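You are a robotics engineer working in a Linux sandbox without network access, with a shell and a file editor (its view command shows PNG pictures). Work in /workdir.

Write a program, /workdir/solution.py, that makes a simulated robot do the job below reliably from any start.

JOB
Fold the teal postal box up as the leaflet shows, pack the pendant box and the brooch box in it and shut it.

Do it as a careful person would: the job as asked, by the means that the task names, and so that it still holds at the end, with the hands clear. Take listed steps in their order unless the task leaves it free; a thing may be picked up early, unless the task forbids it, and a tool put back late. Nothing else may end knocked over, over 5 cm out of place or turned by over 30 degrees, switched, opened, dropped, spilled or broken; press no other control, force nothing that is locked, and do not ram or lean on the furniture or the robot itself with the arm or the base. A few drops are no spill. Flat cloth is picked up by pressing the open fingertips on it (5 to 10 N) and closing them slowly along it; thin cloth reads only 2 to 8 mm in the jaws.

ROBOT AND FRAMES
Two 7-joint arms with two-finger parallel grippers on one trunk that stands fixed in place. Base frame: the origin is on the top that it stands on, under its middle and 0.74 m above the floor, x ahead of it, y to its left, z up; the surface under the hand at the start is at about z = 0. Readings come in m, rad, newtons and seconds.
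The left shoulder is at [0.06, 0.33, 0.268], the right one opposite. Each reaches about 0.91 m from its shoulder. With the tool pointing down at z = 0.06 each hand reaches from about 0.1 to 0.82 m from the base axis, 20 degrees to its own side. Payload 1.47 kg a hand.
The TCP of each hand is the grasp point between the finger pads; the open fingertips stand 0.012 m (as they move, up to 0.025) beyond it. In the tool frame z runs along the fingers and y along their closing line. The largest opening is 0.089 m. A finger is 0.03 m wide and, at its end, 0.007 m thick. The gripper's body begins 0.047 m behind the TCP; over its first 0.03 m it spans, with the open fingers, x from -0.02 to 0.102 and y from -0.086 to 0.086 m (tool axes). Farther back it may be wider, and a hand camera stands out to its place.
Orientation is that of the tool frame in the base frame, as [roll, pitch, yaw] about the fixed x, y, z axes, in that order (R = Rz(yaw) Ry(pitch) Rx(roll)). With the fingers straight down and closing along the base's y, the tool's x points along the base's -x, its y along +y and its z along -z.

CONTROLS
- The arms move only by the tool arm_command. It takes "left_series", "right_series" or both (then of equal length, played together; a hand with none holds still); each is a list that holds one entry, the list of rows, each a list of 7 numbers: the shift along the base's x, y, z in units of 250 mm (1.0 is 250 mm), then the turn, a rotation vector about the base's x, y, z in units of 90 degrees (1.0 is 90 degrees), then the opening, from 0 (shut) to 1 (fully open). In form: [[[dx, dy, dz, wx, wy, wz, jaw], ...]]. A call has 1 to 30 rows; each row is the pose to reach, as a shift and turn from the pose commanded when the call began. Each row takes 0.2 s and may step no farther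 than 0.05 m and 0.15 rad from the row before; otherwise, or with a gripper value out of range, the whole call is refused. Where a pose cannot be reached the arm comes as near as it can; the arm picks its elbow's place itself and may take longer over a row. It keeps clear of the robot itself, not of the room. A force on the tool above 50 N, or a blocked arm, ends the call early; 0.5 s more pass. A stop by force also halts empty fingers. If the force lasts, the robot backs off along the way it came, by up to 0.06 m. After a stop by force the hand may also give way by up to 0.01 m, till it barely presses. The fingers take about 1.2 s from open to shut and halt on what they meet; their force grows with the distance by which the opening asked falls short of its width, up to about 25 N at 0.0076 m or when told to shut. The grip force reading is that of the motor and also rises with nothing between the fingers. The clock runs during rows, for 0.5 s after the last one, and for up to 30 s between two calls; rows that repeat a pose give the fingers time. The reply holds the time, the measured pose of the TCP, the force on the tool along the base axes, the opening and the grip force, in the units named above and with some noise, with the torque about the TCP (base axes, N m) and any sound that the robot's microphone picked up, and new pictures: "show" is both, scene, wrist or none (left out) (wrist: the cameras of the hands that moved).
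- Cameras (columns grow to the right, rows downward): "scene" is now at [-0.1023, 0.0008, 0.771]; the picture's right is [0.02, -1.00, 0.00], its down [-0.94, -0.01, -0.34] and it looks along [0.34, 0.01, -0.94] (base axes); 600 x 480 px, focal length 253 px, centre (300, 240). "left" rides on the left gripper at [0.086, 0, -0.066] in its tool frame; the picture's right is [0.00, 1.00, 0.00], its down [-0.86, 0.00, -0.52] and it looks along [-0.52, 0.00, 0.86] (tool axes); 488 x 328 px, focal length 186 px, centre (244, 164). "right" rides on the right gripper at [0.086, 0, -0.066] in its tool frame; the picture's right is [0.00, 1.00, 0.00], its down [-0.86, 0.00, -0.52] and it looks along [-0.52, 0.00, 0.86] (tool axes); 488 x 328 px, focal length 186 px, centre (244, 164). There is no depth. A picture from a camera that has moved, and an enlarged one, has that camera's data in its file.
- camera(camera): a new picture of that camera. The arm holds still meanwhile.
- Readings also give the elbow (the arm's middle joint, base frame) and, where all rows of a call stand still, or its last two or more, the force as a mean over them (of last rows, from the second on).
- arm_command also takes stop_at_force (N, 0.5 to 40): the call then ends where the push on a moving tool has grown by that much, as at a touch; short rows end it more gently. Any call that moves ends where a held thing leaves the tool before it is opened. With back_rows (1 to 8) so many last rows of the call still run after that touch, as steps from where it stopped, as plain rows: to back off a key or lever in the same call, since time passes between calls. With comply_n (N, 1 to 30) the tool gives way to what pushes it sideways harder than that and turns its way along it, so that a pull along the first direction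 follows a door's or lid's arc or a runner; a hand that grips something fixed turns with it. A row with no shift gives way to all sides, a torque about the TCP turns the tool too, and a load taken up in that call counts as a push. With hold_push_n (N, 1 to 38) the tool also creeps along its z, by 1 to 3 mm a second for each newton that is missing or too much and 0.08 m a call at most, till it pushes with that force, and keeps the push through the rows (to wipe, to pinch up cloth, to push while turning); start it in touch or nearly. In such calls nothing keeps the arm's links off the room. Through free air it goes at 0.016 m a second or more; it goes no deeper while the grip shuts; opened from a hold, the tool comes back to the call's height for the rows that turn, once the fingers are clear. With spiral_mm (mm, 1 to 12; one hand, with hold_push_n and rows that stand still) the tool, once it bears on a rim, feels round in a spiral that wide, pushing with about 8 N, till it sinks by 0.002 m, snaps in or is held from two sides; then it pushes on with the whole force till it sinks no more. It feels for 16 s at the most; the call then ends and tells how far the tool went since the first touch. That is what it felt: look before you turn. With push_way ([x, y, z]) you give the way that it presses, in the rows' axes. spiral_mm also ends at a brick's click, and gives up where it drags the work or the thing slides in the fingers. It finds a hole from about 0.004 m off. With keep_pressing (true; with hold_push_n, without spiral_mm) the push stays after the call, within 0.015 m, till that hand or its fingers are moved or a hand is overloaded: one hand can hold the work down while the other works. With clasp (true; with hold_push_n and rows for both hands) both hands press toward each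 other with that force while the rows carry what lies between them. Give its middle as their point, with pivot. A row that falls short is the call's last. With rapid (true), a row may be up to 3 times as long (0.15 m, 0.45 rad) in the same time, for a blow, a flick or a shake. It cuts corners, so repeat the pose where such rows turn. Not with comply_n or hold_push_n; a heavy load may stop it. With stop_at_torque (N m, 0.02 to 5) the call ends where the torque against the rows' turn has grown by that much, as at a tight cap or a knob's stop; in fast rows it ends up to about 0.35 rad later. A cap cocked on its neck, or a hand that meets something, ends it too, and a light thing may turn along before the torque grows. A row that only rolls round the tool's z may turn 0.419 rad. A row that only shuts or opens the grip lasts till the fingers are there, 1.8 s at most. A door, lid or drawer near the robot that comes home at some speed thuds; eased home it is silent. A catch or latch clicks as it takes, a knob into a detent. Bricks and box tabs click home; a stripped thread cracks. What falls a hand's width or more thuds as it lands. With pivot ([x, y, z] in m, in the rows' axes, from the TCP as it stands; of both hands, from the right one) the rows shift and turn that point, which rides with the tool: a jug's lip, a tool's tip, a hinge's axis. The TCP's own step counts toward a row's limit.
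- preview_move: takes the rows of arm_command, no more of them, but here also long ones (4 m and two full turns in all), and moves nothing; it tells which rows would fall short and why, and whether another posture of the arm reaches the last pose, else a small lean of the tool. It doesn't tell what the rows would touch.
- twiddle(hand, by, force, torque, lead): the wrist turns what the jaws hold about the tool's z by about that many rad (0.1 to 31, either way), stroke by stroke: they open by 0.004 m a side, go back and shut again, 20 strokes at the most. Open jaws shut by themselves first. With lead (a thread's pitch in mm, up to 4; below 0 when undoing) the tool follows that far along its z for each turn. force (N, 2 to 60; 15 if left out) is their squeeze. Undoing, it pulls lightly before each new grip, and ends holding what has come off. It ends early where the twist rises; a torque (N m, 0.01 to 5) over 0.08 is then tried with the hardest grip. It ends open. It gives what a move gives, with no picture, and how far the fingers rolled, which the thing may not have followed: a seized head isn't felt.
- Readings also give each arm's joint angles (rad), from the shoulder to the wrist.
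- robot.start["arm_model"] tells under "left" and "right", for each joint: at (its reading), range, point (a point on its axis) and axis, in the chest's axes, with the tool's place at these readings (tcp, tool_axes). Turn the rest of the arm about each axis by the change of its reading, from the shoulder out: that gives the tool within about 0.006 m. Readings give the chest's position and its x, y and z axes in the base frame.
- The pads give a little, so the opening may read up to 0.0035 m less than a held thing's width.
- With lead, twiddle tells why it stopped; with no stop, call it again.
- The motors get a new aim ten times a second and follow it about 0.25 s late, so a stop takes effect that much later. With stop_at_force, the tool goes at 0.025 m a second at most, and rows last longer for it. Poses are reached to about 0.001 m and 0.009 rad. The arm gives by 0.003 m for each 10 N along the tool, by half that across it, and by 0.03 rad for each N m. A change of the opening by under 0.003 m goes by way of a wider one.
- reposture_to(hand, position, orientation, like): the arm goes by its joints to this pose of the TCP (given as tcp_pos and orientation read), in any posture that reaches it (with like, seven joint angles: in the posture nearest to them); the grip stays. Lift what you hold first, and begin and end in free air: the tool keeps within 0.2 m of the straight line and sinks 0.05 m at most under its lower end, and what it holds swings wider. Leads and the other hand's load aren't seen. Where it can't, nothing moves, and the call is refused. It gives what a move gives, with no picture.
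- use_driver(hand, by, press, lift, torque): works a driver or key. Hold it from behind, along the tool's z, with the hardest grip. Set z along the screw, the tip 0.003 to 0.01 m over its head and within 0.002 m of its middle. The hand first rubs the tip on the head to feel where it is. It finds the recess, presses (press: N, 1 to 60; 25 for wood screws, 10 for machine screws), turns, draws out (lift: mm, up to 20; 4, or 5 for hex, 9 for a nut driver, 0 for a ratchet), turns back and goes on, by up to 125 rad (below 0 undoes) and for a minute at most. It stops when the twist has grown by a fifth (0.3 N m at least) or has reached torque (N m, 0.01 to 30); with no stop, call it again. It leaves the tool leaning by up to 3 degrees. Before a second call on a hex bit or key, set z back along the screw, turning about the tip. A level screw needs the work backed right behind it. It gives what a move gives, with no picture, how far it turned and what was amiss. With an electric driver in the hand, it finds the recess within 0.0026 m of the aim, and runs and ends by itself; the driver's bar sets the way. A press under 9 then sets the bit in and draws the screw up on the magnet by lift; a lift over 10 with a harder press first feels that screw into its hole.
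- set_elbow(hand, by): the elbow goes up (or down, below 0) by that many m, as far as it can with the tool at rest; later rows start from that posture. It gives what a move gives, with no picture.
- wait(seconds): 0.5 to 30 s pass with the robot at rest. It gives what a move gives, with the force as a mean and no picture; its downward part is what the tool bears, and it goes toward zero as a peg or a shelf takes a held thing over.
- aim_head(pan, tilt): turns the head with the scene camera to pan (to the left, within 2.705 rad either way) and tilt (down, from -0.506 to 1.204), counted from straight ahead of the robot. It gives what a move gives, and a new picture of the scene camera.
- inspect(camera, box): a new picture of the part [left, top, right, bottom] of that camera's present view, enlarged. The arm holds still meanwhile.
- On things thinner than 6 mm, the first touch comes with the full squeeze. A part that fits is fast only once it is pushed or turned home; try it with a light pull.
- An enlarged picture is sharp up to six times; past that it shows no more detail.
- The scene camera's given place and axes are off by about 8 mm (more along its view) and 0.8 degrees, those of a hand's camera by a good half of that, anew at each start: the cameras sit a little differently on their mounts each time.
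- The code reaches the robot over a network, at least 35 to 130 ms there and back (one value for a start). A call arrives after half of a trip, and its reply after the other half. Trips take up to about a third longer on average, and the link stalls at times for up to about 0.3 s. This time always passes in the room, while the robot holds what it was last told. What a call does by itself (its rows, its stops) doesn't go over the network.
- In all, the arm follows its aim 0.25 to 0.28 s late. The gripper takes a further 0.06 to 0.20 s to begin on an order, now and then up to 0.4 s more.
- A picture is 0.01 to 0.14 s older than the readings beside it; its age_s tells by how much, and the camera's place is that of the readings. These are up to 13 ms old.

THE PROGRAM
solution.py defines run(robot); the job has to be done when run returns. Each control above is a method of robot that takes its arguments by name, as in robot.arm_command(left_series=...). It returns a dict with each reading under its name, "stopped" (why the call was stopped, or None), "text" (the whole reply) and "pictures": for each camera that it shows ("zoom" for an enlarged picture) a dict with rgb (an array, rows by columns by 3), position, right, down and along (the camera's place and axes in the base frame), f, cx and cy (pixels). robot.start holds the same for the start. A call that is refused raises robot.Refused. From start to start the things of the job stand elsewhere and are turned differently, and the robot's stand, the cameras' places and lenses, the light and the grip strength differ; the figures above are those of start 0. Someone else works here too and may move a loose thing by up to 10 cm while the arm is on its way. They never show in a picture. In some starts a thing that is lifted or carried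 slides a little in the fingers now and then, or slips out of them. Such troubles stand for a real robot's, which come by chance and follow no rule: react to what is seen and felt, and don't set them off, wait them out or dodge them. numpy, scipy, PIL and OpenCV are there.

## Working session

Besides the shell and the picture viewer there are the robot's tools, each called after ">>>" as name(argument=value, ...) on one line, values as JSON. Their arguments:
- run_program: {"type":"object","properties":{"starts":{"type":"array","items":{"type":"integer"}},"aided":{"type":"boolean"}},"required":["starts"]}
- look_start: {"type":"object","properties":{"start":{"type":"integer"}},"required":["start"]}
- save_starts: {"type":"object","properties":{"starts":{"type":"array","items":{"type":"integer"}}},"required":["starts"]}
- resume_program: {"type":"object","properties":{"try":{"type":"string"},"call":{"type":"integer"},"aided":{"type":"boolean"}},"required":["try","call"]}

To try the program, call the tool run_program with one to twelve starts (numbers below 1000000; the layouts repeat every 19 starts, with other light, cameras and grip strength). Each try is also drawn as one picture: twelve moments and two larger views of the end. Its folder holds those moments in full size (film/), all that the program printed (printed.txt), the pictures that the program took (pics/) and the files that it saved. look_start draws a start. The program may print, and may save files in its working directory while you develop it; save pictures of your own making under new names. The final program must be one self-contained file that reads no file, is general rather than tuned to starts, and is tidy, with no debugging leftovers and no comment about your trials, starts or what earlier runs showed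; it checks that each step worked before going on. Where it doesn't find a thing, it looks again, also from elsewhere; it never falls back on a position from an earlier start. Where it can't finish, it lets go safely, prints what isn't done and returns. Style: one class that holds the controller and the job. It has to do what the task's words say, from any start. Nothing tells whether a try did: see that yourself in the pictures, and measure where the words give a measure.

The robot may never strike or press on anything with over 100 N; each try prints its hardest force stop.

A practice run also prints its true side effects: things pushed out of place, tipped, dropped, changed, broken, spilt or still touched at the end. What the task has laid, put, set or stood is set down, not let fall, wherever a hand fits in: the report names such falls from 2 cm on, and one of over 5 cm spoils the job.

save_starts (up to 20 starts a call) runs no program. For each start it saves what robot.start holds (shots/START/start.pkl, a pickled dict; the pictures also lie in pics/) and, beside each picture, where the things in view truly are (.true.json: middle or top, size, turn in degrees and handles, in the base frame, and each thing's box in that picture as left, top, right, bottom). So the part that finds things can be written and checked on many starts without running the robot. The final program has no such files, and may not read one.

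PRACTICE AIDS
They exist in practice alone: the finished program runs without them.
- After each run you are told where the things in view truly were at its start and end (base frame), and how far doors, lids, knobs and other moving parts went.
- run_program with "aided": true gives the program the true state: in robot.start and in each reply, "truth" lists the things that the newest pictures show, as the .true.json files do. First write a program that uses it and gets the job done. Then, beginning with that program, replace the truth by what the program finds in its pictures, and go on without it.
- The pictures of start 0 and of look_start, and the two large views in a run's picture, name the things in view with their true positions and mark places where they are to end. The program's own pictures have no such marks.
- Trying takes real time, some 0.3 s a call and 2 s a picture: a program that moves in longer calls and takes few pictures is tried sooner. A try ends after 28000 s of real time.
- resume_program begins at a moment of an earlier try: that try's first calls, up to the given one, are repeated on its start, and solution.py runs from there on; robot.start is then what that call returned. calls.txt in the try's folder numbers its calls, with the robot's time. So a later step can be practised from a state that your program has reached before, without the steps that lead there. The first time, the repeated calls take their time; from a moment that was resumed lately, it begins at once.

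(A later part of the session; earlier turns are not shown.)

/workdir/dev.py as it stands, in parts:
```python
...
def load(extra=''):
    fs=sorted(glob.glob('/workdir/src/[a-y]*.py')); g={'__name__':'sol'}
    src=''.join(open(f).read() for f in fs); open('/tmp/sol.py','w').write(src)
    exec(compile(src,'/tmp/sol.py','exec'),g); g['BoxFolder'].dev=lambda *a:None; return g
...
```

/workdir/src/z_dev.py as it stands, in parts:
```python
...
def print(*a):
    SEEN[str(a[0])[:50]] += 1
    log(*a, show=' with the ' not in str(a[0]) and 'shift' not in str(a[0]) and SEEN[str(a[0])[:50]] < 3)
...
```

```bash
cd /workdir && export OMP_NUM_THREADS=1 && cat > chk_end.py <<'EOF'
"""Per try: the open box before the shut (best of three cameras), and the shut box, enlarged."""
import sys, glob, json, re, os
import numpy as np, cv2
from PIL import Image, ImageDraw
runs = sorted(glob.glob(f'runs/{sys.argv[1]}_start*'))
ends = dict(a.split('=') for a in sys.argv[2:])
def crop(path, p, half=135, size=212):
    m = json.load(open(path[:-4]+'.json'))
    ax = np.array([m[k] for k in ('right','down','along')])
    d = ax @ (np.array(p)-m['position'])
    im = Image.open(path).convert('RGB')
    if d[2] < 0.03: return im.resize((size,size))
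    c = np.array([m['cx'],m['cy']]) + m['f']*d[:2]/d[2]
    h = half/1000*m['f']/d[2]
    return im.transform((size,size), Image.EXTENT, (c[0]-h,c[1]-h,c[0]+h,c[1]+h), Image.BICUBIC)
out = Image.new('RGB',(212*6,212*((len(runs)+1)//2)))
for i,r in enumerate(runs):
    s = r.split('start')[1]
    p = [*map(float,ends[s].split(',')),0.02]
    pics = sorted(glob.glob(r+'/pics/*.png'), key=lambda q:int(os.path.basename(q).split('_')[0]))
    # the picture with the most purple + cream before the shut
    best=None
    for q in pics[-12:-3]:
        t = crop(q,p); a=np.asarray(t).astype(float)+5
        purple=((a[...,0]>1.15*a[...,1])&(a[...,2]>1.2*a[...,1])).sum()
        if 'scene' in q: purple*=2
        if best is None or purple>best[0]: best=(purple,t)
    tiles=[best[1], crop(pics[-3],p)]
    teal=[]
    for q in pics[-2:]:
        t=crop(q,p); a=np.asarray(t).astype(float)+5
        teal.append(((a[...,1]>1.3*a[...,0]).sum(),t))
    tiles.append(max(teal,key=lambda x:x[0])[1])
    for j,t in enumerate(tiles):
        out.paste(t,(212*(3*(i%2)+j),212*(i//2)))
    ImageDraw.Draw(out).text((212*3*(i%2)+3,212*(i//2)+3),s,fill=(255,255,0))
out.save('pics/ends.png')
EOF
python chk_end.py 089 500=.347,.33 501=.26,.197 502=.249,-.196 503=.326,-.193 504=.252,.237 505=.285,-.079 506=.286,-.054 507=.29,.064 508=.408,.302 510=.285,-.095 511=.311,.11 512=.316,.107
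cat > chk_leaf.py <<'EOF'
"""The leaflet in the first and the last straight-ahead scene picture: median shift of its features."""
import sys, glob, json, os
import numpy as np, cv2
for r in sorted(glob.glob(f'runs/{sys.argv[1]}_start*')):
    pics = sorted(glob.glob(r+'/pics/*scene.png'), key=lambda q:int(os.path.basename(q).split('_')[0]))
    last = json.load(open(pics[-1][:-4]+'.json'))
    first = next(q for q in pics if np.abs(np.array(json.load(open(q[:-4]+'.json'))['right'])-last['right']).max()<0.004)
    a,b = (cv2.imread(q) for q in (first,pics[-1]))
    ga,gb = (cv2.cvtColor(x,cv2.COLOR_BGR2GRAY) for x in (a,b))
    mask=np.zeros_like(ga); mask[355:470,170:460]=255; mask[:,270:335]=0
    p=cv2.goodFeaturesToTrack(ga,80,0.05,5,mask=mask)
    q,ok,_=cv2.calcOpticalFlowPyrLK(ga,gb,p,None)
    d=(q-p)[ok.ravel()>0,0]
    print(r, os.path.basename(first), len(d), 'median shift px', np.median(d,0).round(2), '80% within', np.percentile(np.linalg.norm(d,axis=1),80).round(2))
EOF
python chk_leaf.py 089
```

```text
runs/089_start500 001_scene.png 5 median shift px [-2.48 -4.8 ] 80% within 79.95
runs/089_start501 001_scene.png 80 median shift px [-0.07  0.01] 80% within 0.57
runs/089_start502 001_scene.png 69 median shift px [-0.03  0.01] 80% within 0.43
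runs/089_start503 001_scene.png 28 median shift px [-23.7   0.4] 80% within 44.26
runs/089_start504 001_scene.png 72 median shift px [ 0.01 -0.  ] 80% within 0.28
runs/089_start505 001_scene.png 77 median shift px [-0.02 -0.02] 80% within 0.33
runs/089_start506 001_scene.png 57 median shift px [-0.02 -0.04] 80% within 0.24
runs/089_start507 001_scene.png 80 median shift px [-0.07 -0.08] 80% within 0.65
runs/089_start508 001_scene.png 17 median shift px [ 0.01 -0.02] 80% within 0.05
runs/089_start510 001_scene.png 32 median shift px [-2.44 -4.39] 80% within 119.68
runs/089_start511 001_scene.png 80 median shift px [0.01 0.01] 80% within 0.24
runs/089_start512 001_scene.png 80 median shift px [-0.08 -0.02] 80% within 0.92
```

View /workdir/pics/ends.png

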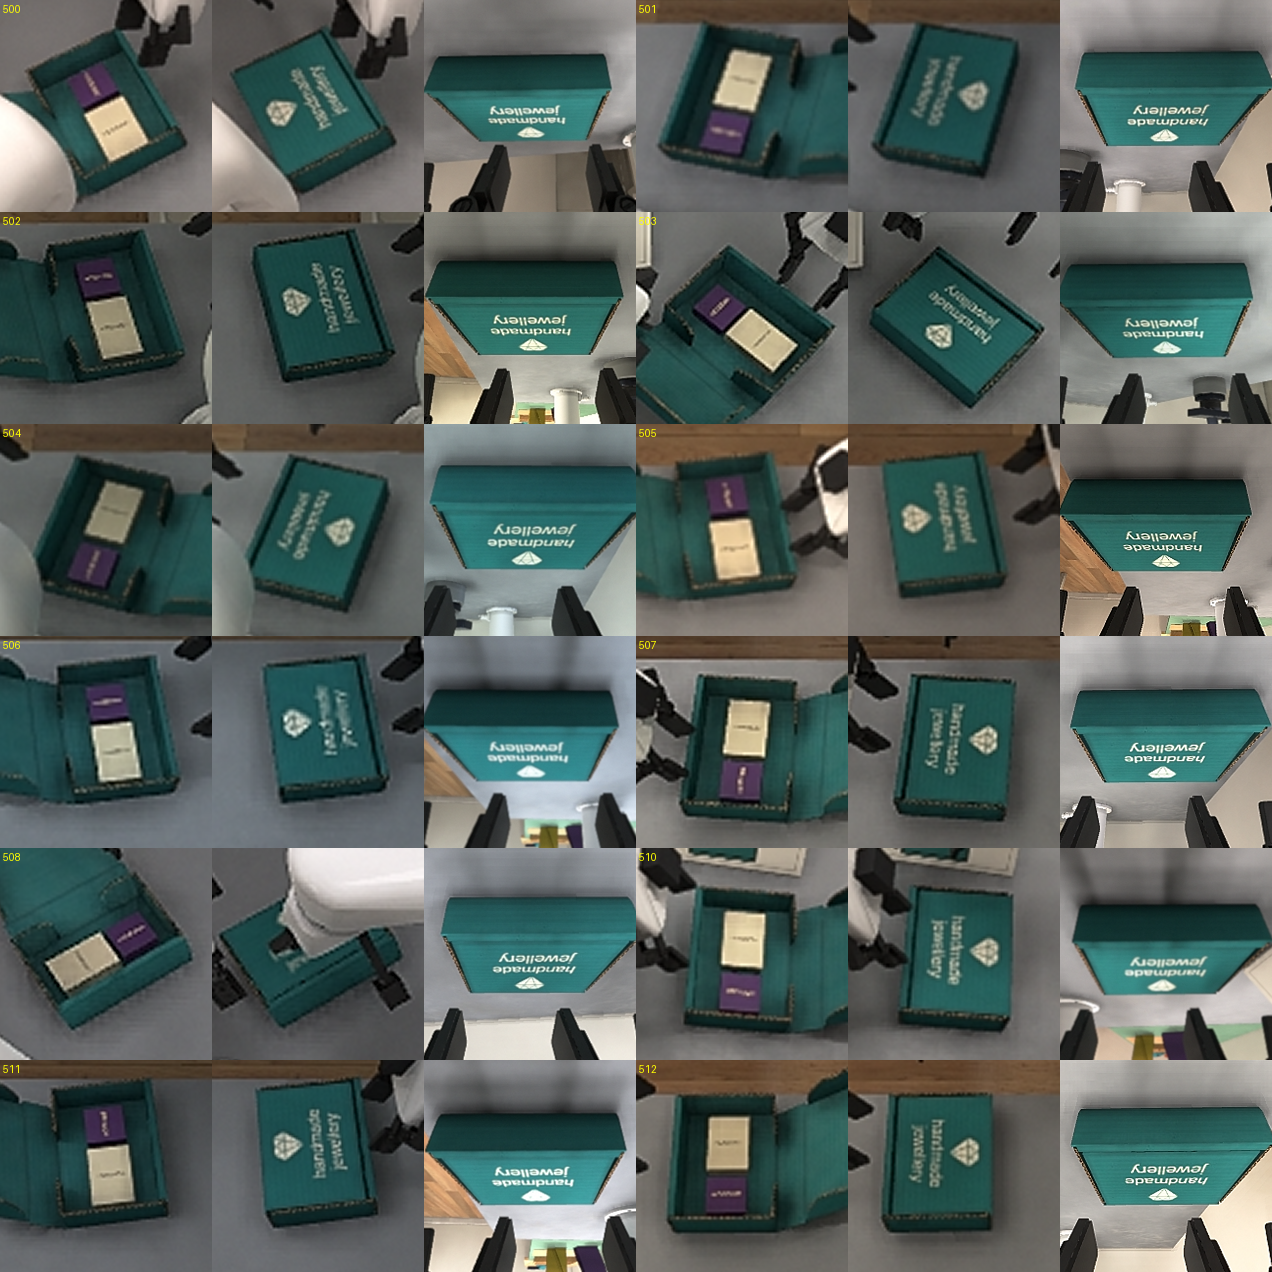

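>>> run_program(starts=[513,514,515,516,517,518,532,533,534,535,536,537], aided=false)

```text
start 513: the program ran to its end; ended at 1218 s after 680 calls; force stops 0; side effects: none; picture: runs/090_start513/film.png
truly, at the start (base frame, m): teal postal box middle [0.156, -0.037, 0.002], turned -78.0 degrees; pendant box middle [0.247, 0.327, 0.009], turned -158.0 degrees; teal postal box inside top [0.158, -0.037, 0.003], turned -78.0 degrees; brooch box middle [0.206, -0.262, 0.009], turned -75.0 degrees; postal box leaflet middle [0.544, 0.011, 0.133], turned -98.0 degrees; teal postal box lid flap middle [0.396, 0.016, 0.002], turned to 0.0 degrees (shut 90.0, open 0.0); teal postal box left lid wing middle [0.302, 0.096, 0.002], turned to 0.0 degrees (shut 90.0, open 0.0); teal postal box lid middle [0.321, -0.001, 0.002], turned to -0.0 degrees (shut 90.0, open 0.0); teal postal box left back ear middle [0.217, 0.088, 0.002], turned to 0.0 degrees (shut 90.0, open 0.0); teal postal box right lid wing middle [0.345, -0.097, 0.002], turned to 0.0 degrees (shut 90.0, open 0.0); teal postal box back wall middle [0.241, -0.019, 0.002], turned to -0.0 degrees (shut 90.0, open 0.0); teal postal box right back ear middle [0.264, -0.125, 0.002], turned to 0.0 degrees (shut 90.0, open 0.0); teal postal box left side middle [0.133, 0.069, 0.002], turned to 0.0 degrees (shut 90.0, open 0.0); teal postal box right side middle [0.18, -0.144, 0.002], turned to 0.0 degrees (shut 90.0, open 0.0); teal postal box right front ear middle [0.093, -0.163, 0.002], turned to -0.0 degrees (shut 90.0, open 0.0)
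truly, at the end (base frame, m): teal postal box middle [0.258, 0.23, 0.002], turned 172.0 degrees; teal postal box inside top [0.258, 0.228, 0.003], turned 172.0 degrees; teal postal box wall top middle [0.266, 0.291, 0.047], turned to 82.1 degrees (shut 90.0, open 0.0); teal postal box lid middle [0.257, 0.223, 0.044], turned to 94.7 degrees (shut 90.0, open 0.0); teal postal box inner wall middle [0.266, 0.287, 0.025], turned to 97.0 degrees (shut 90.0, open 0.0); teal postal box front wall middle [0.267, 0.294, 0.024], turned to 89.4 degrees (shut 90.0, open 0.0); teal postal box left side middle [0.344, 0.218, 0.024], turned to 89.6 degrees (shut 90.0, open 0.0); teal postal box back wall middle [0.249, 0.166, 0.024], turned to 87.3 degrees (shut 90.0, open 0.0); teal postal box right lid wing middle [0.177, 0.236, 0.028], turned to 93.3 degrees (shut 90.0, open 0.0); teal postal box right side middle [0.172, 0.242, 0.024], turned to 89.6 degrees (shut 90.0, open 0.0); postal box leaflet middle [0.544, 0.011, 0.133], turned -98.0 degrees
truly, parts that move: teal postal box lid flap turns from 90 (shut) to 0 (open) degrees: 0 at the start, 0 to 96.7 on the way, 84.9 at the end; teal postal box left lid wing turns from 90 (shut) to 0 (open) degrees: 0 at the start, 0 to 170.5 on the way, 93.4 at the end; teal postal box lid turns from 90 (shut) to 0 (open) degrees: -0 at the start, -0.3 to 94.7 on the way, 94.7 at the end; teal postal box left back ear turns from 90 (shut) to 0 (open) degrees: 0 at the start, -4.1 to 165.6 on the way, 89.4 at the end; teal postal box right lid wing turns from 90 (shut) to 0 (open) degrees: 0 at the start, 0 to 169.7 on the way, 93.3 at the end; teal postal box back wall turns from 90 (shut) to 0 (open) degrees: -0 at the start,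 -0.3 to 90.6 on the way, 87.3 at the end; teal postal box right back ear turns from 90 (shut) to 0 (open) degrees: 0 at the start, -11.5 to 167.3 on the way, 89.4 at the end; teal postal box left side turns from 90 (shut) to 0 (open) degrees: 0 at the start, 0 to 136.4 on the way, 89.6 at the end
fold the right side with the right hand
fold the left side with the right hand
fold the left front ear with the right hand
fold the left back ear with the right hand
  setback: the right hand was stopped: out of reach, approached as far as the arm can: row 6 (row 6: the arm would meet the other arm; short by 0.009 m and 0.0 rad)
fold the right front ear with the right hand
fold the right back ear with the left hand
fold the left side with the left hand
fold the right side with the left hand
curl the front wall with the right hand
lock the front wall with the right hand
fold the back wall with the right hand
fold the left wing with the left hand
fold the right wing with the right hand
fold the flap with the right hand
set the body down with the right hand
pack the pendant box with the right hand
pack the brooch box with the right hand
shut the lid with the right hand
The postal box is folded, packed and shut.

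start 514: the program ran to its end; ended at 1200 s after 731 calls; force stops 0; side effects: none; picture: runs/090_start514/film.png
truly, at the start (base frame, m): teal postal box middle [0.222, 0.034, 0.002], turned 86.0 degrees; pendant box middle [0.046, -0.183, 0.009], turned -55.0 degrees; teal postal box inside top [0.22, 0.034, 0.003], turned 86.0 degrees; brooch box middle [0.26, 0.249, 0.009], turned 34.0 degrees; teal postal box left front ear middle [0.304, -0.081, 0.002], turned to -0.0 degrees (shut 90.0, open 0.0); teal postal box inner wall middle [0.36, 0.025, 0.002], turned to -0.0 degrees (shut 90.0, open 0.0); teal postal box wall top middle [0.334, 0.026, 0.002], turned to -0.0 degrees (shut 90.0, open 0.0); teal postal box front wall middle [0.308, 0.028, 0.002], turned to -0.0 degrees (shut 90.0, open 0.0); teal postal box left side middle [0.214, -0.075, 0.002], turned to 0.0 degrees (shut 90.0, open 0.0); teal postal box right front ear middle [0.318, 0.137, 0.002], turned to -0.0 degrees (shut 90.0, open 0.0); teal postal box left back ear middle [0.129, -0.069, 0.002], turned to 0.0 degrees (shut 90.0, open 0.0); teal postal box right side middle [0.229, 0.143, 0.002], turned to 0.0 degrees (shut 90.0, open 0.0); teal postal box back wall middle [0.135, 0.04, 0.002], turned to -0.0 degrees (shut 90.0, open 0.0)
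truly, at the end (base frame, m): teal postal box middle [0.299, 0.086, 0.002], turned 174.0 degrees; pendant box middle [0.007, -0.259, 0.009], turned -49.0 degrees; teal postal box inside top [0.299, 0.084, 0.003], turned 174.0 degrees; brooch box middle [0.258, 0.09, 0.012], turned 84.0 degrees; teal postal box left lid wing middle [0.365, -0.069, 0.071], turned to 94.4 degrees (shut 90.0, open 0.0); teal postal box lid flap middle [0.279, -0.12, 0.103], turned to 51.4 degrees (shut 90.0, open 0.0); teal postal box lid middle [0.284, -0.067, 0.055], turned to -0.1 degrees (shut 90.0, open 0.0); teal postal box wall top middle [0.305, 0.147, 0.047], turned to 82.9 degrees (shut 90.0, open 0.0); teal postal box left back ear middle [0.354, 0.018, 0.024], turned to 87.6 degrees (shut 90.0, open 0.0); teal postal box front wall middle [0.306, 0.15, 0.024], turned to 89.4 degrees (shut 90.0, open 0.0); teal postal box inner wall middle [0.305, 0.143, 0.025], turned to 96.1 degrees (shut 90.0, open 0.0); teal postal box left side middle [0.386, 0.077, 0.024], turned to 88.8 degrees (shut 90.0, open 0.0); teal postal box right lid wing middle [0.204, -0.053, 0.071], turned to 95.0 degrees (shut 90.0, open 0.0); teal postal box back wall middle [0.291, 0.003, 0.013], turned to 30.9 degrees (shut 90.0, open 0.0); teal postal box right side middle [0.213, 0.094, 0.024], turned to 89.8 degrees (shut 90.0, open 0.0); teal postal box right back ear middle [0.232, 0.031, 0.024], turned to 88.0 degrees (shut 90.0, open 0.0)
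truly, parts that move: teal postal box left front ear turns from 90 (shut) to 0 (open) degrees: -0 at the start, -7.4 to 159.9 on the way, 89.6 at the end; teal postal box inner wall turns from 90 (shut) to 0 (open) degrees: -0 at the start, -0 to 108.9 on the way, 96.1 at the end; teal postal box wall top turns from 90 (shut) to 0 (open) degrees: -0 at the start, -0 to 98.4 on the way, 82.9 at the end; teal postal box front wall turns from 90 (shut) to 0 (open) degrees: -0 at the start, -0 to 90.6 on the way, 89.4 at the end; teal postal box left side turns from 90 (shut) to 0 (open) degrees: 0 at the start, 0 to 138 on the way, 88.8 at the end; teal postal box right front ear turns from 90 (shut) to 0 (open) degrees: -0 at the start, -7.6 to 157.3 on the way, 89.6 at the end; teal postal box left back ear turns from 90 (shut) to 0 (open) degrees: 0 at the start, -7.4 to 168.3 on the way, 87.6 at the end; teal postal box right side turns from 90 (shut) to 0 (open) degrees: 0 at the start, 0 to 138.1 on the way, 89.8 at the end
  setback: the fingers closed to 0 mm, not to 52 mm
  setback: no hand can take the pendant box where it is to go
  setback: no hand can take the pendant box where it is to go
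  setback: no hand can take the pendant box where it is to go
fold the left side with the right hand
fold the right side with the left hand
fold the left front ear with the right hand
fold the right front ear with the left hand
fold the left back ear with the left hand
fold the right back ear with the right hand
fold the left side with the left hand
fold the right side with the right hand
curl the front wall with the left hand
lock the front wall with the left hand
fold the back wall with the left hand
fold the left wing with the left hand
fold the flap with the right hand
fold the right wing with the left hand
set the body down with the right hand
pack the pendant box with the right hand
  setback: no hand can take the pendant box where it is to go
pack the pendant box with the right hand
  setback: no hand can take the pendant box where it is to go
pack the brooch box with the right hand
pack the pendant box with the left hand
  setback: no hand can take the pendant box where it is to go
pack the pendant box with the right hand
  setback: no hand can take the pendant box where it is to go
pack the pendant box with the left hand
  setback: no hand can take the pendant box where it is to go
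pack the pendant box with the left hand
  setback: no hand can take the pendant box where it is to go
pack the pendant box with the right hand
  setback: no hand can take the pendant box where it is to go
pack the pendant box with the left hand
  setback: no hand can take the pendant box where it is to go
pack the pendant box with the right hand
  setback: no hand can take the pendant box where it is to go
pack the pendant box with the right hand
  setback: no hand can take the pendant box where it is to go
pack the pendant box with the right hand
  setback: no hand can take the pendant box where it is to go
pack the pendant box with the right hand
  setback: no hand can take the pendant box where it is to go
Stopped: could not pack the pendant box.
Not done: pack the small boxes, shut the lid.

start 515: the program ran to its end; ended at 1213 s after 664 calls; force stops 0; side effects: none; picture: runs/090_start515/film.png
truly, at the start (base frame, m): teal postal box middle [0.146, 0.003, 0.002], turned -87.0 degrees; pendant box middle [0.139, 0.24, 0.009], turned -75.0 degrees; teal postal box inside top [0.147, 0.003, 0.003], turned -87.0 degrees; brooch box middle [0.175, -0.277, 0.009], turned 39.0 degrees; postal box leaflet middle [0.547, -0.033, 0.133], turned -76.0 degrees; teal postal box left lid wing middle [0.311, 0.11, 0.002], turned to 0.0 degrees (shut 90.0, open 0.0); teal postal box right lid wing middle [0.321, -0.087, 0.002], turned to 0.0 degrees (shut 90.0, open 0.0); teal postal box right back ear middle [0.237, -0.101, 0.002], turned to 0.0 degrees (shut 90.0, open 0.0); teal postal box lid flap middle [0.391, 0.016, 0.002], turned to 0.0 degrees (shut 90.0, open 0.0); teal postal box left back ear middle [0.226, 0.116, 0.002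], turned to 0.0 degrees (shut 90.0, open 0.0); teal postal box lid middle [0.314, 0.012, 0.002], turned to -0.0 degrees (shut 90.0, open 0.0); teal postal box back wall middle [0.232, 0.008, 0.002], turned to -0.0 degrees (shut 90.0, open 0.0); teal postal box right side middle [0.151, -0.106, 0.002], turned to 0.0 degrees (shut 90.0, open 0.0); teal postal box left side middle [0.14, 0.112, 0.002], turned to 0.0 degrees (shut 90.0, open 0.0); teal postal box right front ear middle [0.062, -0.11, 0.002], turned to -0.0 degrees (shut 90.0, open 0.0)
truly, at the end (base frame, m): teal postal box middle [0.267, 0.219, 0.002], turned 170.0 degrees; teal postal box inside top [0.267, 0.217, 0.003], turned 170.0 degrees; teal postal box wall top middle [0.278, 0.279, 0.047], turned to 83.3 degrees (shut 90.0, open 0.0); teal postal box lid middle [0.266, 0.212, 0.045], turned to 94.4 degrees (shut 90.0, open 0.0); teal postal box inner wall middle [0.277, 0.275, 0.025], turned to 95.7 degrees (shut 90.0, open 0.0); teal postal box front wall middle [0.279, 0.282, 0.024], turned to 89.4 degrees (shut 90.0, open 0.0); teal postal box left side middle [0.352, 0.203, 0.024], turned to 89.7 degrees (shut 90.0, open 0.0); teal postal box back wall middle [0.256, 0.154, 0.024], turned to 87.3 degrees (shut 90.0, open 0.0); teal postal box right side middle [0.182, 0.234, 0.024], turned to 89.7 degrees (shut 90.0, open 0.0); postal box leaflet middle [0.547, -0.033, 0.133], turned -76.0 degrees
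truly, parts that move: teal postal box left lid wing turns from 90 (shut) to 0 (open) degrees: 0 at the start, 0 to 171.9 on the way, 94.6 at the end; teal postal box right lid wing turns from 90 (shut) to 0 (open) degrees: 0 at the start, 0 to 170 on the way, 94 at the end; teal postal box right back ear turns from 90 (shut) to 0 (open) degrees: 0 at the start, -11.2 to 168 on the way, 89.4 at the end; teal postal box lid flap turns from 90 (shut) to 0 (open) degrees: 0 at the start, 0 to 95.3 on the way, 85.2 at the end; teal postal box left back ear turns from 90 (shut) to 0 (open) degrees: 0 at the start, -7.6 to 167.5 on the way, 89.4 at the end; teal postal box lid turns from 90 (shut) to 0 (open) degrees: -0 at the start, -0.4 to 94.4 on the way, 94.4 at the end; teal postal box back wall turns from 90 (shut) to 0 (open) degrees: -0 at the start, -0.7 to 90.6 on the way, 87.3 at the end; teal postal box right side turns from 90 (shut) to 0 (open) degrees: 0 at the start, 0 to 139.8 on the way, 89.7 at the end
fold the right side with the right hand
fold the left side with the left hand
fold the left front ear with the left hand
fold the left back ear with the left hand
fold the right front ear with the left hand
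fold the right back ear with the right hand
fold the right side with the right hand
curl the front wall with the left hand
lock the front wall with the left hand
fold the back wall with the left hand
fold the left wing with the right hand
fold the flap with the right hand
fold the right wing with the right hand
set the body down with the left hand
pack the pendant box with the right hand
pack the brooch box with the right hand
shut the lid with the right hand
The postal box is folded, packed and shut.

start 516: the program ran to its end; ended at 121 s after 40 calls; force stops 0; side effects: none; picture: runs/090_start516/film.png
truly, at the start (base frame, m): teal postal box middle [0.236, 0.256, 0.002], turned -149.0 degrees; pendant box middle [0.47, 0.318, 0.009], turned 102.0 degrees; teal postal box inside top [0.236, 0.255, 0.003], turned -149.0 degrees; brooch box middle [0.077, 0.084, 0.009], turned 82.0 degrees; postal box leaflet middle [0.498, -0.056, 0.133], turned -149.0 degrees; teal postal box lid flap middle [0.36, 0.045, 0.002], turned to 0.0 degrees (shut 90.0, open 0.0); teal postal box left lid wing middle [0.407, 0.159, 0.002], turned to 0.0 degrees (shut 90.0, open 0.0); teal postal box lid middle [0.321, 0.111, 0.002], turned to -0.0 degrees (shut 90.0, open 0.0); teal postal box left front ear middle [0.284, 0.388, 0.002], turned to -0.0 degrees (shut 90.0, open 0.0); teal postal box left back ear middle [0.373, 0.237, 0.002], turned to 0.0 degrees (shut 90.0, open 0.0); teal postal box left side middle [0.33, 0.312, 0.002], turned to 0.0 degrees (shut 90.0, open 0.0); teal postal box right lid wing middle [0.238, 0.059, 0.002], turned to 0.0 degrees (shut 90.0, open 0.0); teal postal box back wall middle [0.28, 0.181, 0.002], turned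 to -0.0 degrees (shut 90.0, open 0.0); teal postal box wall top middle [0.178, 0.353, 0.002], turned to -0.0 degrees (shut 90.0, open 0.0); teal postal box front wall middle [0.191, 0.331, 0.002], turned to -0.0 degrees (shut 90.0, open 0.0); teal postal box inner wall middle [0.165, 0.375, 0.002], turned to -0.0 degrees (shut 90.0, open 0.0)
truly, at the end (base frame, m): teal postal box middle [0.236, 0.256, 0.002], turned -149.0 degrees; pendant box middle [0.47, 0.318, 0.009], turned 102.0 degrees; teal postal box inside top [0.236, 0.255, 0.003], turned -149.0 degrees; brooch box middle [0.077, 0.084, 0.009], turned 82.0 degrees; teal postal box left front ear middle [0.284, 0.388, 0.002], turned to -0.0 degrees (shut 90.0, open 0.0); teal postal box left side middle [0.33, 0.312, 0.002], turned to 0.0 degrees (shut 90.0, open 0.0); postal box leaflet middle [0.498, -0.056, 0.133], turned -149.0 degrees; teal postal box left back ear middle [0.373, 0.237, 0.002], turned to 0.0 degrees (shut 90.0, open 0.0); teal postal box wall top middle [0.178, 0.353, 0.002], turned to -0.0 degrees (shut 90.0, open 0.0); teal postal box front wall middle [0.191, 0.331, 0.002], turned to -0.0 degrees (shut 90.0, open 0.0); teal postal box inner wall middle [0.165, 0.375, 0.002], turned to -0.0 degrees (shut 90.0, open 0.0)
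truly, parts that move: teal postal box lid flap turns from 90 (shut) to 0 (open) degrees: 0 at the start, 0 to 0 on the way, 0 at the end; teal postal box left lid wing turns from 90 (shut) to 0 (open) degrees: 0 at the start, 0 to 0 on the way, 0 at the end; teal postal box lid turns from 90 (shut) to 0 (open) degrees: -0 at the start, -0 to -0 on the way, -0 at the end; teal postal box left front ear turns from 90 (shut) to 0 (open) degrees: -0 at the start, -0 to -0 on the way, -0 at the end; teal postal box left back ear turns from 90 (shut) to 0 (open) degrees: 0 at the start, 0 to 0 on the way, 0 at the end; teal postal box left side turns from 90 (shut) to 0 (open) degrees: 0 at the start, 0 to 0 on the way, 0 at the end; teal postal box right lid wing turns from 90 (shut) to 0 (open) degrees: 0 at the start, 0 to 0 on the way, 0 at the end; teal postal box back wall turns from 90 (shut) to 0 (open) degrees: -0 at the start, -0 to -0 on the way, -0 at the end
Stopped: the postal box is not to be seen.
Not done: stand the sides up, turn the ears in, square the sides, raise the front wall, lock the inner wall, square the back ears, raise the back wall, fold the wings and the flap, set the body down, pack the small boxes, shut the lid.

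start 517: the program ran to its end; ended at 1181 s after 659 calls; force stops 0; side effects: none; picture: runs/090_start517/film.png
truly, at the start (base frame, m): teal postal box middle [0.184, -0.001, 0.002], turned 81.0 degrees; pendant box middle [0.2, -0.292, 0.009], turned 168.0 degrees; teal postal box inside top [0.182, -0.001, 0.003], turned 81.0 degrees; brooch box middle [0.102, 0.219, 0.009], turned 59.0 degrees; teal postal box left front ear middle [0.254, -0.123, 0.002], turned to -0.0 degrees (shut 90.0, open 0.0); teal postal box inner wall middle [0.32, -0.023, 0.002], turned to -0.0 degrees (shut 90.0, open 0.0); teal postal box right front ear middle [0.29, 0.092, 0.002], turned to -0.0 degrees (shut 90.0, open 0.0); teal postal box wall top middle [0.295, -0.019, 0.002], turned to -0.0 degrees (shut 90.0, open 0.0); teal postal box front wall middle [0.27, -0.015, 0.002], turned to -0.0 degrees (shut 90.0, open 0.0); teal postal box right side middle [0.202, 0.107, 0.002], turned to 0.0 degrees (shut 90.0, open 0.0); teal postal box left side middle [0.166, -0.109, 0.002], turned to 0.0 degrees (shut 90.0, open 0.0); teal postal box right back ear middle [0.117, 0.121, 0.002], turned to 0.0 degrees (shut 90.0, open 0.0); teal postal box left back ear middle [0.081, -0.094, 0.002], turned to 0.0 degrees (shut 90.0, open 0.0)
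truly, at the end (base frame, m): teal postal box inside top [0.259, 0.07, 0.003], turned 1.0 degrees; teal postal box back wall middle [0.258, 0.134, 0.024], turned to 87.3 degrees (shut 90.0, open 0.0); teal postal box lid middle [0.259, 0.076, 0.045], turned to 93.9 degrees (shut 90.0, open 0.0); teal postal box right lid wing middle [0.34, 0.075, 0.029], turned to 93.4 degrees (shut 90.0, open 0.0); teal postal box right side middle [0.345, 0.07, 0.024], turned to 89.7 degrees (shut 90.0, open 0.0); teal postal box wall top middle [0.26, 0.008, 0.047], turned to 81.9 degrees (shut 90.0, open 0.0); teal postal box left side middle [0.172, 0.067, 0.024], turned to 89.4 degrees (shut 90.0, open 0.0); teal postal box lid flap middle [0.26, 0.016, 0.026], turned to 85.7 degrees (shut 90.0, open 0.0); teal postal box inner wall middle [0.26, 0.011, 0.025], turned to 97.1 degrees (shut 90.0, open 0.0); teal postal box front wall middle [0.26, 0.004, 0.024], turned to 89.4 degrees (shut 90.0, open 0.0)
truly, parts that move: teal postal box left front ear turns from 90 (shut) to 0 (open) degrees: -0 at the start, -6.8 to 159.8 on the way, 89.6 at the end; teal postal box inner wall turns from 90 (shut) to 0 (open) degrees: -0 at the start, -0 to 108.7 on the way, 97.1 at the end; teal postal box right front ear turns from 90 (shut) to 0 (open) degrees: -0 at the start, -11.6 to 160.6 on the way, 89.6 at the end; teal postal box wall top turns from 90 (shut) to 0 (open) degrees: -0 at the start, -0 to 109.5 on the way, 81.9 at the end; teal postal box front wall turns from 90 (shut) to 0 (open) degrees: -0 at the start, -0 to 90.6 on the way, 89.4 at the end; teal postal box right side turns from 90 (shut) to 0 (open) degrees: 0 at the start, 0 to 140 on the way, 89.7 at the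 end; teal postal box left side turns from 90 (shut) to 0 (open) degrees: 0 at the start, 0 to 137.7 on the way, 89.4 at the end; teal postal box right back ear turns from 90 (shut) to 0 (open) degrees: 0 at the start, -11.5 to 169.8 on the way, 89.4 at the end
fold the right side with the left hand
fold the left side with the left hand
fold the left back ear with the left hand
fold the right front ear with the right hand
fold the right back ear with the left hand
fold the left front ear with the right hand
fold the left side with the left hand
curl the front wall with the left hand
lock the front wall with the right hand
fold the back wall with the right hand
fold the left wing with the right hand
fold the right wing with the left hand
fold the flap with the left hand
set the body down with the left hand
pack the pendant box with the left hand
pack the brooch box with the left hand
shut the lid with the left hand
The postal box is folded, packed and shut.

start 518: the program ran to its end; ended at 1244 s after 670 calls; force stops 0; side effects: none; picture: runs/090_start518/film.png
truly, at the start (base frame, m): teal postal box middle [0.14, 0.089, 0.002], turned -80.0 degrees; pendant box middle [0.26, 0.307, 0.009], turned -58.0 degrees; teal postal box inside top [0.142, 0.089, 0.003], turned -80.0 degrees; brooch box middle [0.054, -0.207, 0.009], turned 90.0 degrees; postal box leaflet middle [0.537, 0.116, 0.133], turned -83.0 degrees; teal postal box lid flap middle [0.382, 0.131, 0.002], turned to 0.0 degrees (shut 90.0, open 0.0); teal postal box right lid wing middle [0.326, 0.021, 0.002], turned to 0.0 degrees (shut 90.0, open 0.0); teal postal box lid middle [0.306, 0.118, 0.002], turned to -0.0 degrees (shut 90.0, open 0.0); teal postal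 box right back ear middle [0.244, -0.003, 0.002], turned to 0.0 degrees (shut 90.0, open 0.0); teal postal box back wall middle [0.226, 0.104, 0.002], turned to -0.0 degrees (shut 90.0, open 0.0); teal postal box left lid wing middle [0.292, 0.216, 0.002], turned to 0.0 degrees (shut 90.0, open 0.0); teal postal box right side middle [0.159, -0.018, 0.002], turned to 0.0 degrees (shut 90.0, open 0.0); teal postal box left back ear middle [0.207, 0.211, 0.002], turned to 0.0 degrees (shut 90.0, open 0.0)
truly, at the end (base frame, m): teal postal box inside top [0.306, -0.144, 0.003], turned 41.0 degrees; teal postal box wall top middle [0.347, -0.192, 0.047], turned to 82.2 degrees (shut 90.0, open 0.0); teal postal box front wall middle [0.349, -0.194, 0.024], turned to 89.4 degrees (shut 90.0, open 0.0); teal postal box inner wall middle [0.345, -0.189, 0.025], turned to 96.8 degrees (shut 90.0, open 0.0); teal postal box lid middle [0.302, -0.14, 0.044], turned to 95.1 degrees (shut 90.0, open 0.0); teal postal box lid flap middle [0.342, -0.185, 0.023], turned to 84.5 degrees (shut 90.0, open 0.0); teal postal box left side middle [0.242, -0.203, 0.024], turned to 89.6 degrees (shut 90.0, open 0.0); postal box leaflet middle [0.537, 0.116, 0.133], turned -83.0 degrees; teal postal box right lid wing middle [0.365, -0.089, 0.027], turned to 93.7 degrees (shut 90.0, open 0.0); teal postal box back wall middle [0.264, -0.097, 0.024], turned to 87.4 degrees (shut 90.0, open 0.0); teal postal box right side middle [0.372, -0.089, 0.024], turned to 89.7 degrees (shut 90.0, open 0.0)
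truly, parts that move: teal postal box lid flap turns from 90 (shut) to 0 (open) degrees: 0 at the start, 0 to 97.8 on the way, 84.5 at the end; teal postal box right lid wing turns from 90 (shut) to 0 (open) degrees: 0 at the start, 0 to 169.7 on the way, 93.7 at the end; teal postal box lid turns from 90 (shut) to 0 (open) degrees: -0 at the start, -0.1 to 95.1 on the way, 95.1 at the end; teal postal box right back ear turns from 90 (shut) to 0 (open) degrees: 0 at the start, -9.4 to 167.5 on the way, 89.4 at the end; teal postal box back wall turns from 90 (shut) to 0 (open) degrees: -0 at the start, -0.2 to 90.6 on the way, 87.4 at the end; teal postal box left lid wing turns from 90 (shut) to 0 (open) degrees: 0 at the start, 0 to 170.5 on the way, 93.7 at the end; teal postal box right side turns from 90 (shut) to 0 (open) degrees: 0 at the start, 0 to 138.9 on the way, 89.7 at the end; teal postal box left back ear turns from 90 (shut) to 0 (open) degrees: 0 at the start, -4.6 to 168.3 on the way, 89.4 at the end
fold the right side with the right hand
fold the left side with the left hand
fold the left front ear with the right hand
fold the left back ear with the left hand
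fold the right front ear with the left hand
fold the right back ear with the left hand
fold the left side with the right hand
fold the right side with the left hand
curl the front wall with the right hand
lock the front wall with the right hand
fold the back wall with the right hand
fold the left wing with the right hand
fold the right wing with the left hand
fold the flap with the left hand
set the body down with the right hand
pack the pendant box with the left hand
pack the brooch box with the left hand
shut the lid with the left hand
The postal box is folded, packed and shut.

start 532: the program ran to its end; ended at 1191 s after 653 calls; force stops 0; side effects: none; picture: runs/090_start532/film.png
truly, at the start (base frame, m): teal postal box middle [0.156, -0.037, 0.002], turned -78.0 degrees; pendant box middle [0.247, 0.327, 0.009], turned -158.0 degrees; teal postal box inside top [0.158, -0.037, 0.003], turned -78.0 degrees; brooch box middle [0.206, -0.262, 0.009], turned -75.0 degrees; postal box leaflet middle [0.544, 0.01, 0.133], turned -98.0 degrees; teal postal box right lid wing middle [0.345, -0.097, 0.002], turned to 0.0 degrees (shut 90.0, open 0.0); teal postal box left lid wing middle [0.302, 0.096, 0.002], turned to 0.0 degrees (shut 90.0, open 0.0); teal postal box lid flap middle [0.396, 0.016, 0.002], turned to 0.0 degrees (shut 90.0, open 0.0); teal postal box right back ear middle [0.264, -0.125, 0.002], turned to 0.0 degrees (shut 90.0, open 0.0); teal postal box lid middle [0.321, -0.001, 0.002], turned to -0.0 degrees (shut 90.0, open 0.0); teal postal box left back ear middle [0.217, 0.088, 0.002], turned to 0.0 degrees (shut 90.0, open 0.0); teal postal box back wall middle [0.241, -0.019, 0.002], turned to -0.0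 degrees (shut 90.0, open 0.0); teal postal box right side middle [0.18, -0.144, 0.002], turned to 0.0 degrees (shut 90.0, open 0.0); teal postal box left side middle [0.133, 0.069, 0.002], turned to 0.0 degrees (shut 90.0, open 0.0); teal postal box right front ear middle [0.093, -0.163, 0.002], turned to -0.0 degrees (shut 90.0, open 0.0)
truly, at the end (base frame, m): teal postal box middle [0.334, 0.137, 0.002], turned 144.0 degrees; teal postal box inside top [0.333, 0.135, 0.003], turned 144.0 degrees; teal postal box wall top middle [0.371, 0.186, 0.047], turned to 82.9 degrees (shut 90.0, open 0.0); teal postal box lid middle [0.33, 0.131, 0.044], turned to 94.8 degrees (shut 90.0, open 0.0); teal postal box front wall middle [0.373, 0.188, 0.024], turned to 89.4 degrees (shut 90.0, open 0.0); teal postal box inner wall middle [0.368, 0.183, 0.025], turned to 96.2 degrees (shut 90.0, open 0.0); teal postal box right side middle [0.265, 0.188, 0.024], turned to 89.8 degrees (shut 90.0, open 0.0); teal postal box back wall middle [0.296, 0.084, 0.024], turned to 87.3 degrees (shut 90.0, open 0.0); teal postal box left lid wing middle [0.396, 0.085, 0.028], turned to 93.9 degrees (shut 90.0, open 0.0); teal postal box left side middle [0.404, 0.085, 0.024], turned to 89.6 degrees (shut 90.0, open 0.0); postal box leaflet middle [0.544, 0.01, 0.133], turned -98.0 degrees
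truly, parts that move: teal postal box right lid wing turns from 90 (shut) to 0 (open) degrees: 0 at the start, 0 to 169.9 on the way, 93.5 at the end; teal postal box left lid wing turns from 90 (shut) to 0 (open) degrees: 0 at the start, 0 to 170.4 on the way, 93.9 at the end; teal postal box lid flap turns from 90 (shut) to 0 (open) degrees: 0 at the start, 0 to 96.3 on the way, 84.8 at the end; teal postal box right back ear turns from 90 (shut) to 0 (open) degrees: 0 at the start, -9.1 to 167.7 on the way, 89.4 at the end; teal postal box lid turns from 90 (shut) to 0 (open) degrees: -0 at the start, -0.2 to 94.8 on the way, 94.8 at the end; teal postal box left back ear turns from 90 (shut) to 0 (open) degrees: 0 at the start, -3.9 to 164.4 on the way, 89.4 at the end; teal postal box back wall turns from 90 (shut) to 0 (open) degrees: -0 at the start, -0.4 to 90.6 on the way, 87.3 at the end; teal postal box right side turns from 90 (shut) to 0 (open) degrees: 0 at the start, 0 to 138.8 on the way, 89.8 at the end
fold the right side with the right hand
fold the left side with the left hand
fold the left front ear with the left hand
fold the left back ear with the left hand
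fold the right front ear with the right hand
fold the right back ear with the right hand
fold the left side with the left hand
fold the right side with the left hand
curl the front wall with the left hand
lock the front wall with the left hand
fold the back wall with the left hand
fold the right wing with the left hand
fold the flap with the right hand
fold the left wing with the right hand
set the body down with the right hand
pack the pendant box with the right hand
pack the brooch box with the right hand
shut the lid with the right hand
The postal box is folded, packed and shut.

start 533: the program ran to its end; ended at 1161 s after 639 calls; force stops 0; side effects: none; picture: runs/090_start533/film.png
truly, at the start (base frame, m): teal postal box middle [0.222, 0.034, 0.002], turned 86.0 degrees; pendant box middle [0.046, -0.183, 0.009], turned -55.0 degrees; teal postal box inside top [0.22, 0.034, 0.003], turned 86.0 degrees; brooch box middle [0.26, 0.249, 0.009], turned 34.0 degrees; teal postal box left front ear middle [0.304, -0.081, 0.002], turned to -0.0 degrees (shut 90.0, open 0.0); teal postal box inner wall middle [0.36, 0.024, 0.002], turned to -0.0 degrees (shut 90.0, open 0.0); teal postal box wall top middle [0.334, 0.026, 0.002], turned to -0.0 degrees (shut 90.0, open 0.0); teal postal box front wall middle [0.308, 0.028, 0.002], turned to -0.0 degrees (shut 90.0, open 0.0); teal postal box right front ear middle [0.318, 0.137, 0.002], turned to -0.0 degrees (shut 90.0, open 0.0); teal postal box left side middle [0.214, -0.075, 0.002], turned to 0.0 degrees (shut 90.0, open 0.0); teal postal box right side middle [0.229, 0.143, 0.002], turned to 0.0 degrees (shut 90.0, open 0.0); teal postal box left back ear middle [0.129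, -0.069, 0.002], turned to 0.0 degrees (shut 90.0, open 0.0); teal postal box right back ear middle [0.143, 0.148, 0.002], turned to 0.0 degrees (shut 90.0, open 0.0); teal postal box back wall middle [0.135, 0.04, 0.002], turned to -0.0 degrees (shut 90.0, open 0.0)
truly, at the end (base frame, m): teal postal box middle [0.321, 0.109, 0.002], turned 176.0 degrees; teal postal box inside top [0.321, 0.107, 0.003], turned 176.0 degrees; teal postal box wall top middle [0.325, 0.17, 0.047], turned to 84.5 degrees (shut 90.0, open 0.0); teal postal box front wall middle [0.325, 0.173, 0.024], turned to 89.4 degrees (shut 90.0, open 0.0); teal postal box inner wall middle [0.324, 0.166, 0.025], turned to 94.6 degrees (shut 90.0, open 0.0); teal postal box lid middle [0.32, 0.102, 0.045], turned to 94.5 degrees (shut 90.0, open 0.0); teal postal box left lid wing middle [0.401, 0.099, 0.028], turned to 93.7 degrees (shut 90.0, open 0.0); teal postal box back wall middle [0.317, 0.044, 0.024], turned to 87.3 degrees (shut 90.0, open 0.0); teal postal box left side middle [0.407, 0.103, 0.024], turned to 89.5 degrees (shut 90.0, open 0.0); teal postal box right side middle [0.234, 0.114, 0.024], turned to 89.8 degrees (shut 90.0, open 0.0)
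truly, parts that move: teal postal box left front ear turns from 90 (shut) to 0 (open) degrees: -0 at the start, -7.7 to 161.8 on the way, 89.6 at the end; teal postal box inner wall turns from 90 (shut) to 0 (open) degrees: -0 at the start, -0 to 108.4 on the way, 94.6 at the end; teal postal box wall top turns from 90 (shut) to 0 (open) degrees: -0 at the start, -0 to 97.7 on the way, 84.5 at the end; teal postal box front wall turns from 90 (shut) to 0 (open) degrees: -0 at the start, -0 to 90.6 on the way, 89.4 at the end; teal postal box right front ear turns from 90 (shut) to 0 (open) degrees: -0 at the start, -9.5 to 159.5 on the way, 89.6 at the end; teal postal box left side turns from 90 (shut) to 0 (open) degrees: 0 at the start, 0 to 138.2 on the way, 89.5 at the end; teal postal box right side turns from 90 (shut) to 0 (open) degrees: 0 at the start, 0 to 139 on the way, 89.8 at the end; teal postal box left back ear turns from 90 (shut) to 0 (open) degrees: 0 at the start, -7.7 to 166.7 on the way, 89.4 at the end
fold the left side with the right hand
fold the right side with the left hand
fold the left front ear with the right hand
fold the right front ear with the left hand
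fold the left back ear with the right hand
fold the right back ear with the right hand
fold the left side with the left hand
fold the right side with the left hand
curl the front wall with the left hand
lock the front wall with the left hand
fold the back wall with the left hand
fold the left wing with the right hand
fold the right wing with the left hand
fold the flap with the right hand
set the body down with the right hand
pack the pendant box with the left hand
pack the brooch box with the left hand
shut the lid with the right hand
The postal box is folded, packed and shut.

start 534: the program ran to its end; ended at 1415 s after 724 calls; force stops 0; side effects: none; picture: runs/090_start534/film.png
truly, at the start (base frame, m): teal postal box middle [0.146, 0.003, 0.002], turned -87.0 degrees; pendant box middle [0.139, 0.24, 0.009], turned -75.0 degrees; teal postal box inside top [0.147, 0.003, 0.003], turned -87.0 degrees; brooch box middle [0.175, -0.277, 0.009], turned 39.0 degrees; postal box leaflet middle [0.547, -0.033, 0.133], turned -76.0 degrees; teal postal box left lid wing middle [0.311, 0.11, 0.002], turned to 0.0 degrees (shut 90.0, open 0.0); teal postal box lid flap middle [0.391, 0.016, 0.002], turned to 0.0 degrees (shut 90.0, open 0.0); teal postal box right lid wing middle [0.321, -0.087, 0.002], turned to 0.0 degrees (shut 90.0, open 0.0); teal postal box lid middle [0.314, 0.012, 0.002], turned to -0.0 degrees (shut 90.0, open 0.0); teal postal box right back ear middle [0.237, -0.101, 0.002], turned to 0.0 degrees (shut 90.0, open 0.0); teal postal box left back ear middle [0.226, 0.116, 0.002], turned to 0.0 degrees (shut 90.0, open 0.0); teal postal box back wall middle [0.232, 0.008, 0.002], turned to -0.0 degrees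 (shut 90.0, open 0.0); teal postal box right side middle [0.151, -0.106, 0.002], turned to 0.0 degrees (shut 90.0, open 0.0); teal postal box left side middle [0.14, 0.112, 0.002], turned to 0.0 degrees (shut 90.0, open 0.0)
truly, at the end (base frame, m): teal postal box inside top [0.243, -0.235, 0.003], turned 11.0 degrees; teal postal box wall top middle [0.254, -0.297, 0.047], turned to 83.4 degrees (shut 90.0, open 0.0); teal postal box lid middle [0.242, -0.23, 0.045], turned to 94.2 degrees (shut 90.0, open 0.0); teal postal box right lid wing middle [0.322, -0.218, 0.028], turned to 94.0 degrees (shut 90.0, open 0.0); teal postal box right side middle [0.328, -0.221, 0.024], turned to 89.6 degrees (shut 90.0, open 0.0); teal postal box inner wall middle [0.253, -0.293, 0.025], turned to 95.7 degrees (shut 90.0, open 0.0); teal postal box lid flap middle [0.253, -0.289, 0.025], turned to 85.4 degrees (shut 90.0, open 0.0); teal postal box front wall middle [0.255, -0.3, 0.024], turned to 89.4 degrees (shut 90.0, open 0.0); teal postal box back wall middle [0.231, -0.173, 0.024], turned to 87.3 degrees (shut 90.0, open 0.0); teal postal box left side middle [0.158, -0.253, 0.024], turned to 89.5 degrees (shut 90.0, open 0.0); postal box leaflet middle [0.547, -0.033, 0.133], turned -76.0 degrees
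truly, parts that move: teal postal box left lid wing turns from 90 (shut) to 0 (open) degrees: 0 at the start, 0 to 170.2 on the way, 93.7 at the end; teal postal box lid flap turns from 90 (shut) to 0 (open) degrees: 0 at the start, 0 to 95.1 on the way, 85.4 at the end; teal postal box right lid wing turns from 90 (shut) to 0 (open) degrees: 0 at the start, 0 to 170 on the way, 94 at the end; teal postal box lid turns from 90 (shut) to 0 (open) degrees: -0 at the start, -0.2 to 94.2 on the way, 94.2 at the end; teal postal box right back ear turns from 90 (shut) to 0 (open) degrees: 0 at the start, -6.8 to 165.7 on the way, 89.4 at the end; teal postal box left back ear turns from 90 (shut) to 0 (open) degrees: 0 at the start, -7 to 166.1 on the way, 89.4 at the end; teal postal box back wall turns from 90 (shut) to 0 (open) degrees: -0 at the start, -0.1 to 90.6 on the way, 87.3 at the end; teal postal box right side turns from 90 (shut) to 0 (open) degrees: 0 at the start, 0 to 137.7 on the way, 89.6 at the end
fold the right side with the right hand
fold the left side with the left hand
fold the left side with the left hand
fold the left front ear with the left hand
fold the left back ear with the left hand
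fold the right front ear with the left hand
fold the right back ear with the left hand
fold the right side with the left hand
curl the front wall with the right hand
lock the front wall with the right hand
fold the back wall with the right hand
fold the left wing with the left hand
fold the flap with the left hand
fold the right wing with the left hand
set the body down with the right hand
pack the pendant box with the left hand
pack the brooch box with the left hand
  setback: the right hand was stopped: stopped in row 14 (right hand): the held thing left the tool; the commanded pose is now the measured one
pack the brooch box with the left hand
shut the lid with the left hand
The postal box is folded, packed and shut.

start 535: the program ran to its end; ended at 1253 s after 698 calls; force stops 0; side effects: none; picture: runs/090_start535/film.png
truly, at the start (base frame, m): teal postal box middle [0.236, 0.256, 0.002], turned -149.0 degrees; pendant box middle [0.47, 0.318, 0.009], turned 102.0 degrees; teal postal box inside top [0.236, 0.255, 0.003], turned -149.0 degrees; brooch box middle [0.077, 0.084, 0.009], turned 82.0 degrees; postal box leaflet middle [0.498, -0.056, 0.133], turned -149.0 degrees; teal postal box lid flap middle [0.36, 0.045, 0.002], turned to 0.0 degrees (shut 90.0, open 0.0); teal postal box left lid wing middle [0.407, 0.159, 0.002], turned to 0.0 degrees (shut 90.0, open 0.0); teal postal box lid middle [0.321, 0.111, 0.002], turned to -0.0 degrees (shut 90.0, open 0.0); teal postal box left back ear middle [0.373, 0.237, 0.002], turned to 0.0 degrees (shut 90.0, open 0.0); teal postal box right lid wing middle [0.238, 0.059, 0.002], turned to 0.0 degrees (shut 90.0, open 0.0); teal postal box back wall middle [0.28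, 0.181, 0.002], turned to -0.0 degrees (shut 90.0, open 0.0); teal postal box left front ear middle [0.284, 0.388, 0.002], turned to -0.0 degrees (shut 90.0, open 0.0); teal postal box left side middle [0.33, 0.312, 0.002], turned to 0.0 degrees (shut 90.0, open 0.0); teal postal box right back ear middle [0.186, 0.126, 0.002], turned to 0.0 degrees (shut 90.0, open 0.0); teal postal box front wall middle [0.191, 0.331, 0.002], turned to -0.0 degrees (shut 90.0, open 0.0); teal postal box inner wall middle [0.165, 0.375, 0.002], turned to -0.0 degrees (shut 90.0, open 0.0)
truly, at the end (base frame, m): teal postal box inside top [0.32, 0.202, 0.003], turned 177.0 degrees; teal postal box wall top middle [0.323, 0.264, 0.047], turned to 82.4 degrees (shut 90.0, open 0.0); teal postal box lid middle [0.319, 0.196, 0.045], turned to 94.6 degrees (shut 90.0, open 0.0); teal postal box inner wall middle [0.323, 0.26, 0.025], turned to 96.6 degrees (shut 90.0, open 0.0); teal postal box front wall middle [0.323, 0.268, 0.024], turned to 89.4 degrees (shut 90.0, open 0.0); teal postal box left side middle [0.406, 0.198, 0.024], turned to 89.5 degrees (shut 90.0, open 0.0); teal postal box right side middle [0.233, 0.208, 0.024], turned to 89.7 degrees (shut 90.0, open 0.0); teal postal box back wall middle [0.316, 0.138, 0.024], turned to 87.3 degrees (shut 90.0, open 0.0); postal box leaflet middle [0.504, -0.07, 0.133], turned -151.0 degrees
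truly, parts that move: teal postal box lid flap turns from 90 (shut) to 0 (open) degrees: 0 at the start, 0 to 94.2 on the way, 85 at the end; teal postal box left lid wing turns from 90 (shut) to 0 (open) degrees: 0 at the start, 0 to 170.1 on the way, 93.6 at the end; teal postal box lid turns from 90 (shut) to 0 (open) degrees: -0 at the start, -0.2 to 94.6 on the way, 94.6 at the end; teal postal box left back ear turns from 90 (shut) to 0 (open) degrees: 0 at the start, -4.9 to 168.1 on the way, 89.4 at the end; teal postal box right lid wing turns from 90 (shut) to 0 (open) degrees: 0 at the start, 0 to 169.2 on the way, 93.1 at the end; teal postal box back wall turns from 90 (shut) to 0 (open) degrees: -0 at the start, -0.2 to 90.6 on the way, 87.3 at the end; teal postal box left front ear turns from 90 (shut) to 0 (open) degrees: -0 at the start, -4.9 to 161.2 on the way, 89.6 at the end; teal postal box left side turns from 90 (shut) to 0 (open) degrees: 0 at the start, 0 to 136.8 on the way, 89.5 at the end
  setback: no hand can take the brooch box where it is to go
  setback: no hand can take the brooch box where it is to go
  setback: no hand can take the brooch box where it is to go
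  setback: no hand can take the brooch box where it is to go
fold the left side with the left hand
fold the left side with the left hand
fold the right side with the right hand
fold the left front ear with the left hand
fold the left back ear with the left hand
fold the right back ear with the right hand
fold the right front ear with the left hand
fold the left side with the left hand
fold the right side with the right hand
curl the front wall with the left hand
lock the front wall with the left hand
fold the back wall with the left hand
fold the left wing with the right hand
fold the right wing with the left hand
fold the flap with the right hand
set the body down with the left hand
pack the pendant box with the left hand
pack the brooch box with the left hand
  setback: the fingers closed to 0 mm, not to 50 mm
pack the brooch box with the left hand
shut the lid with the right hand
The postal box is folded, packed and shut.

start 536: the program ran to its end; ended at 1318 s after 722 calls; force stops 0; side effects: none; picture: runs/090_start536/film.png
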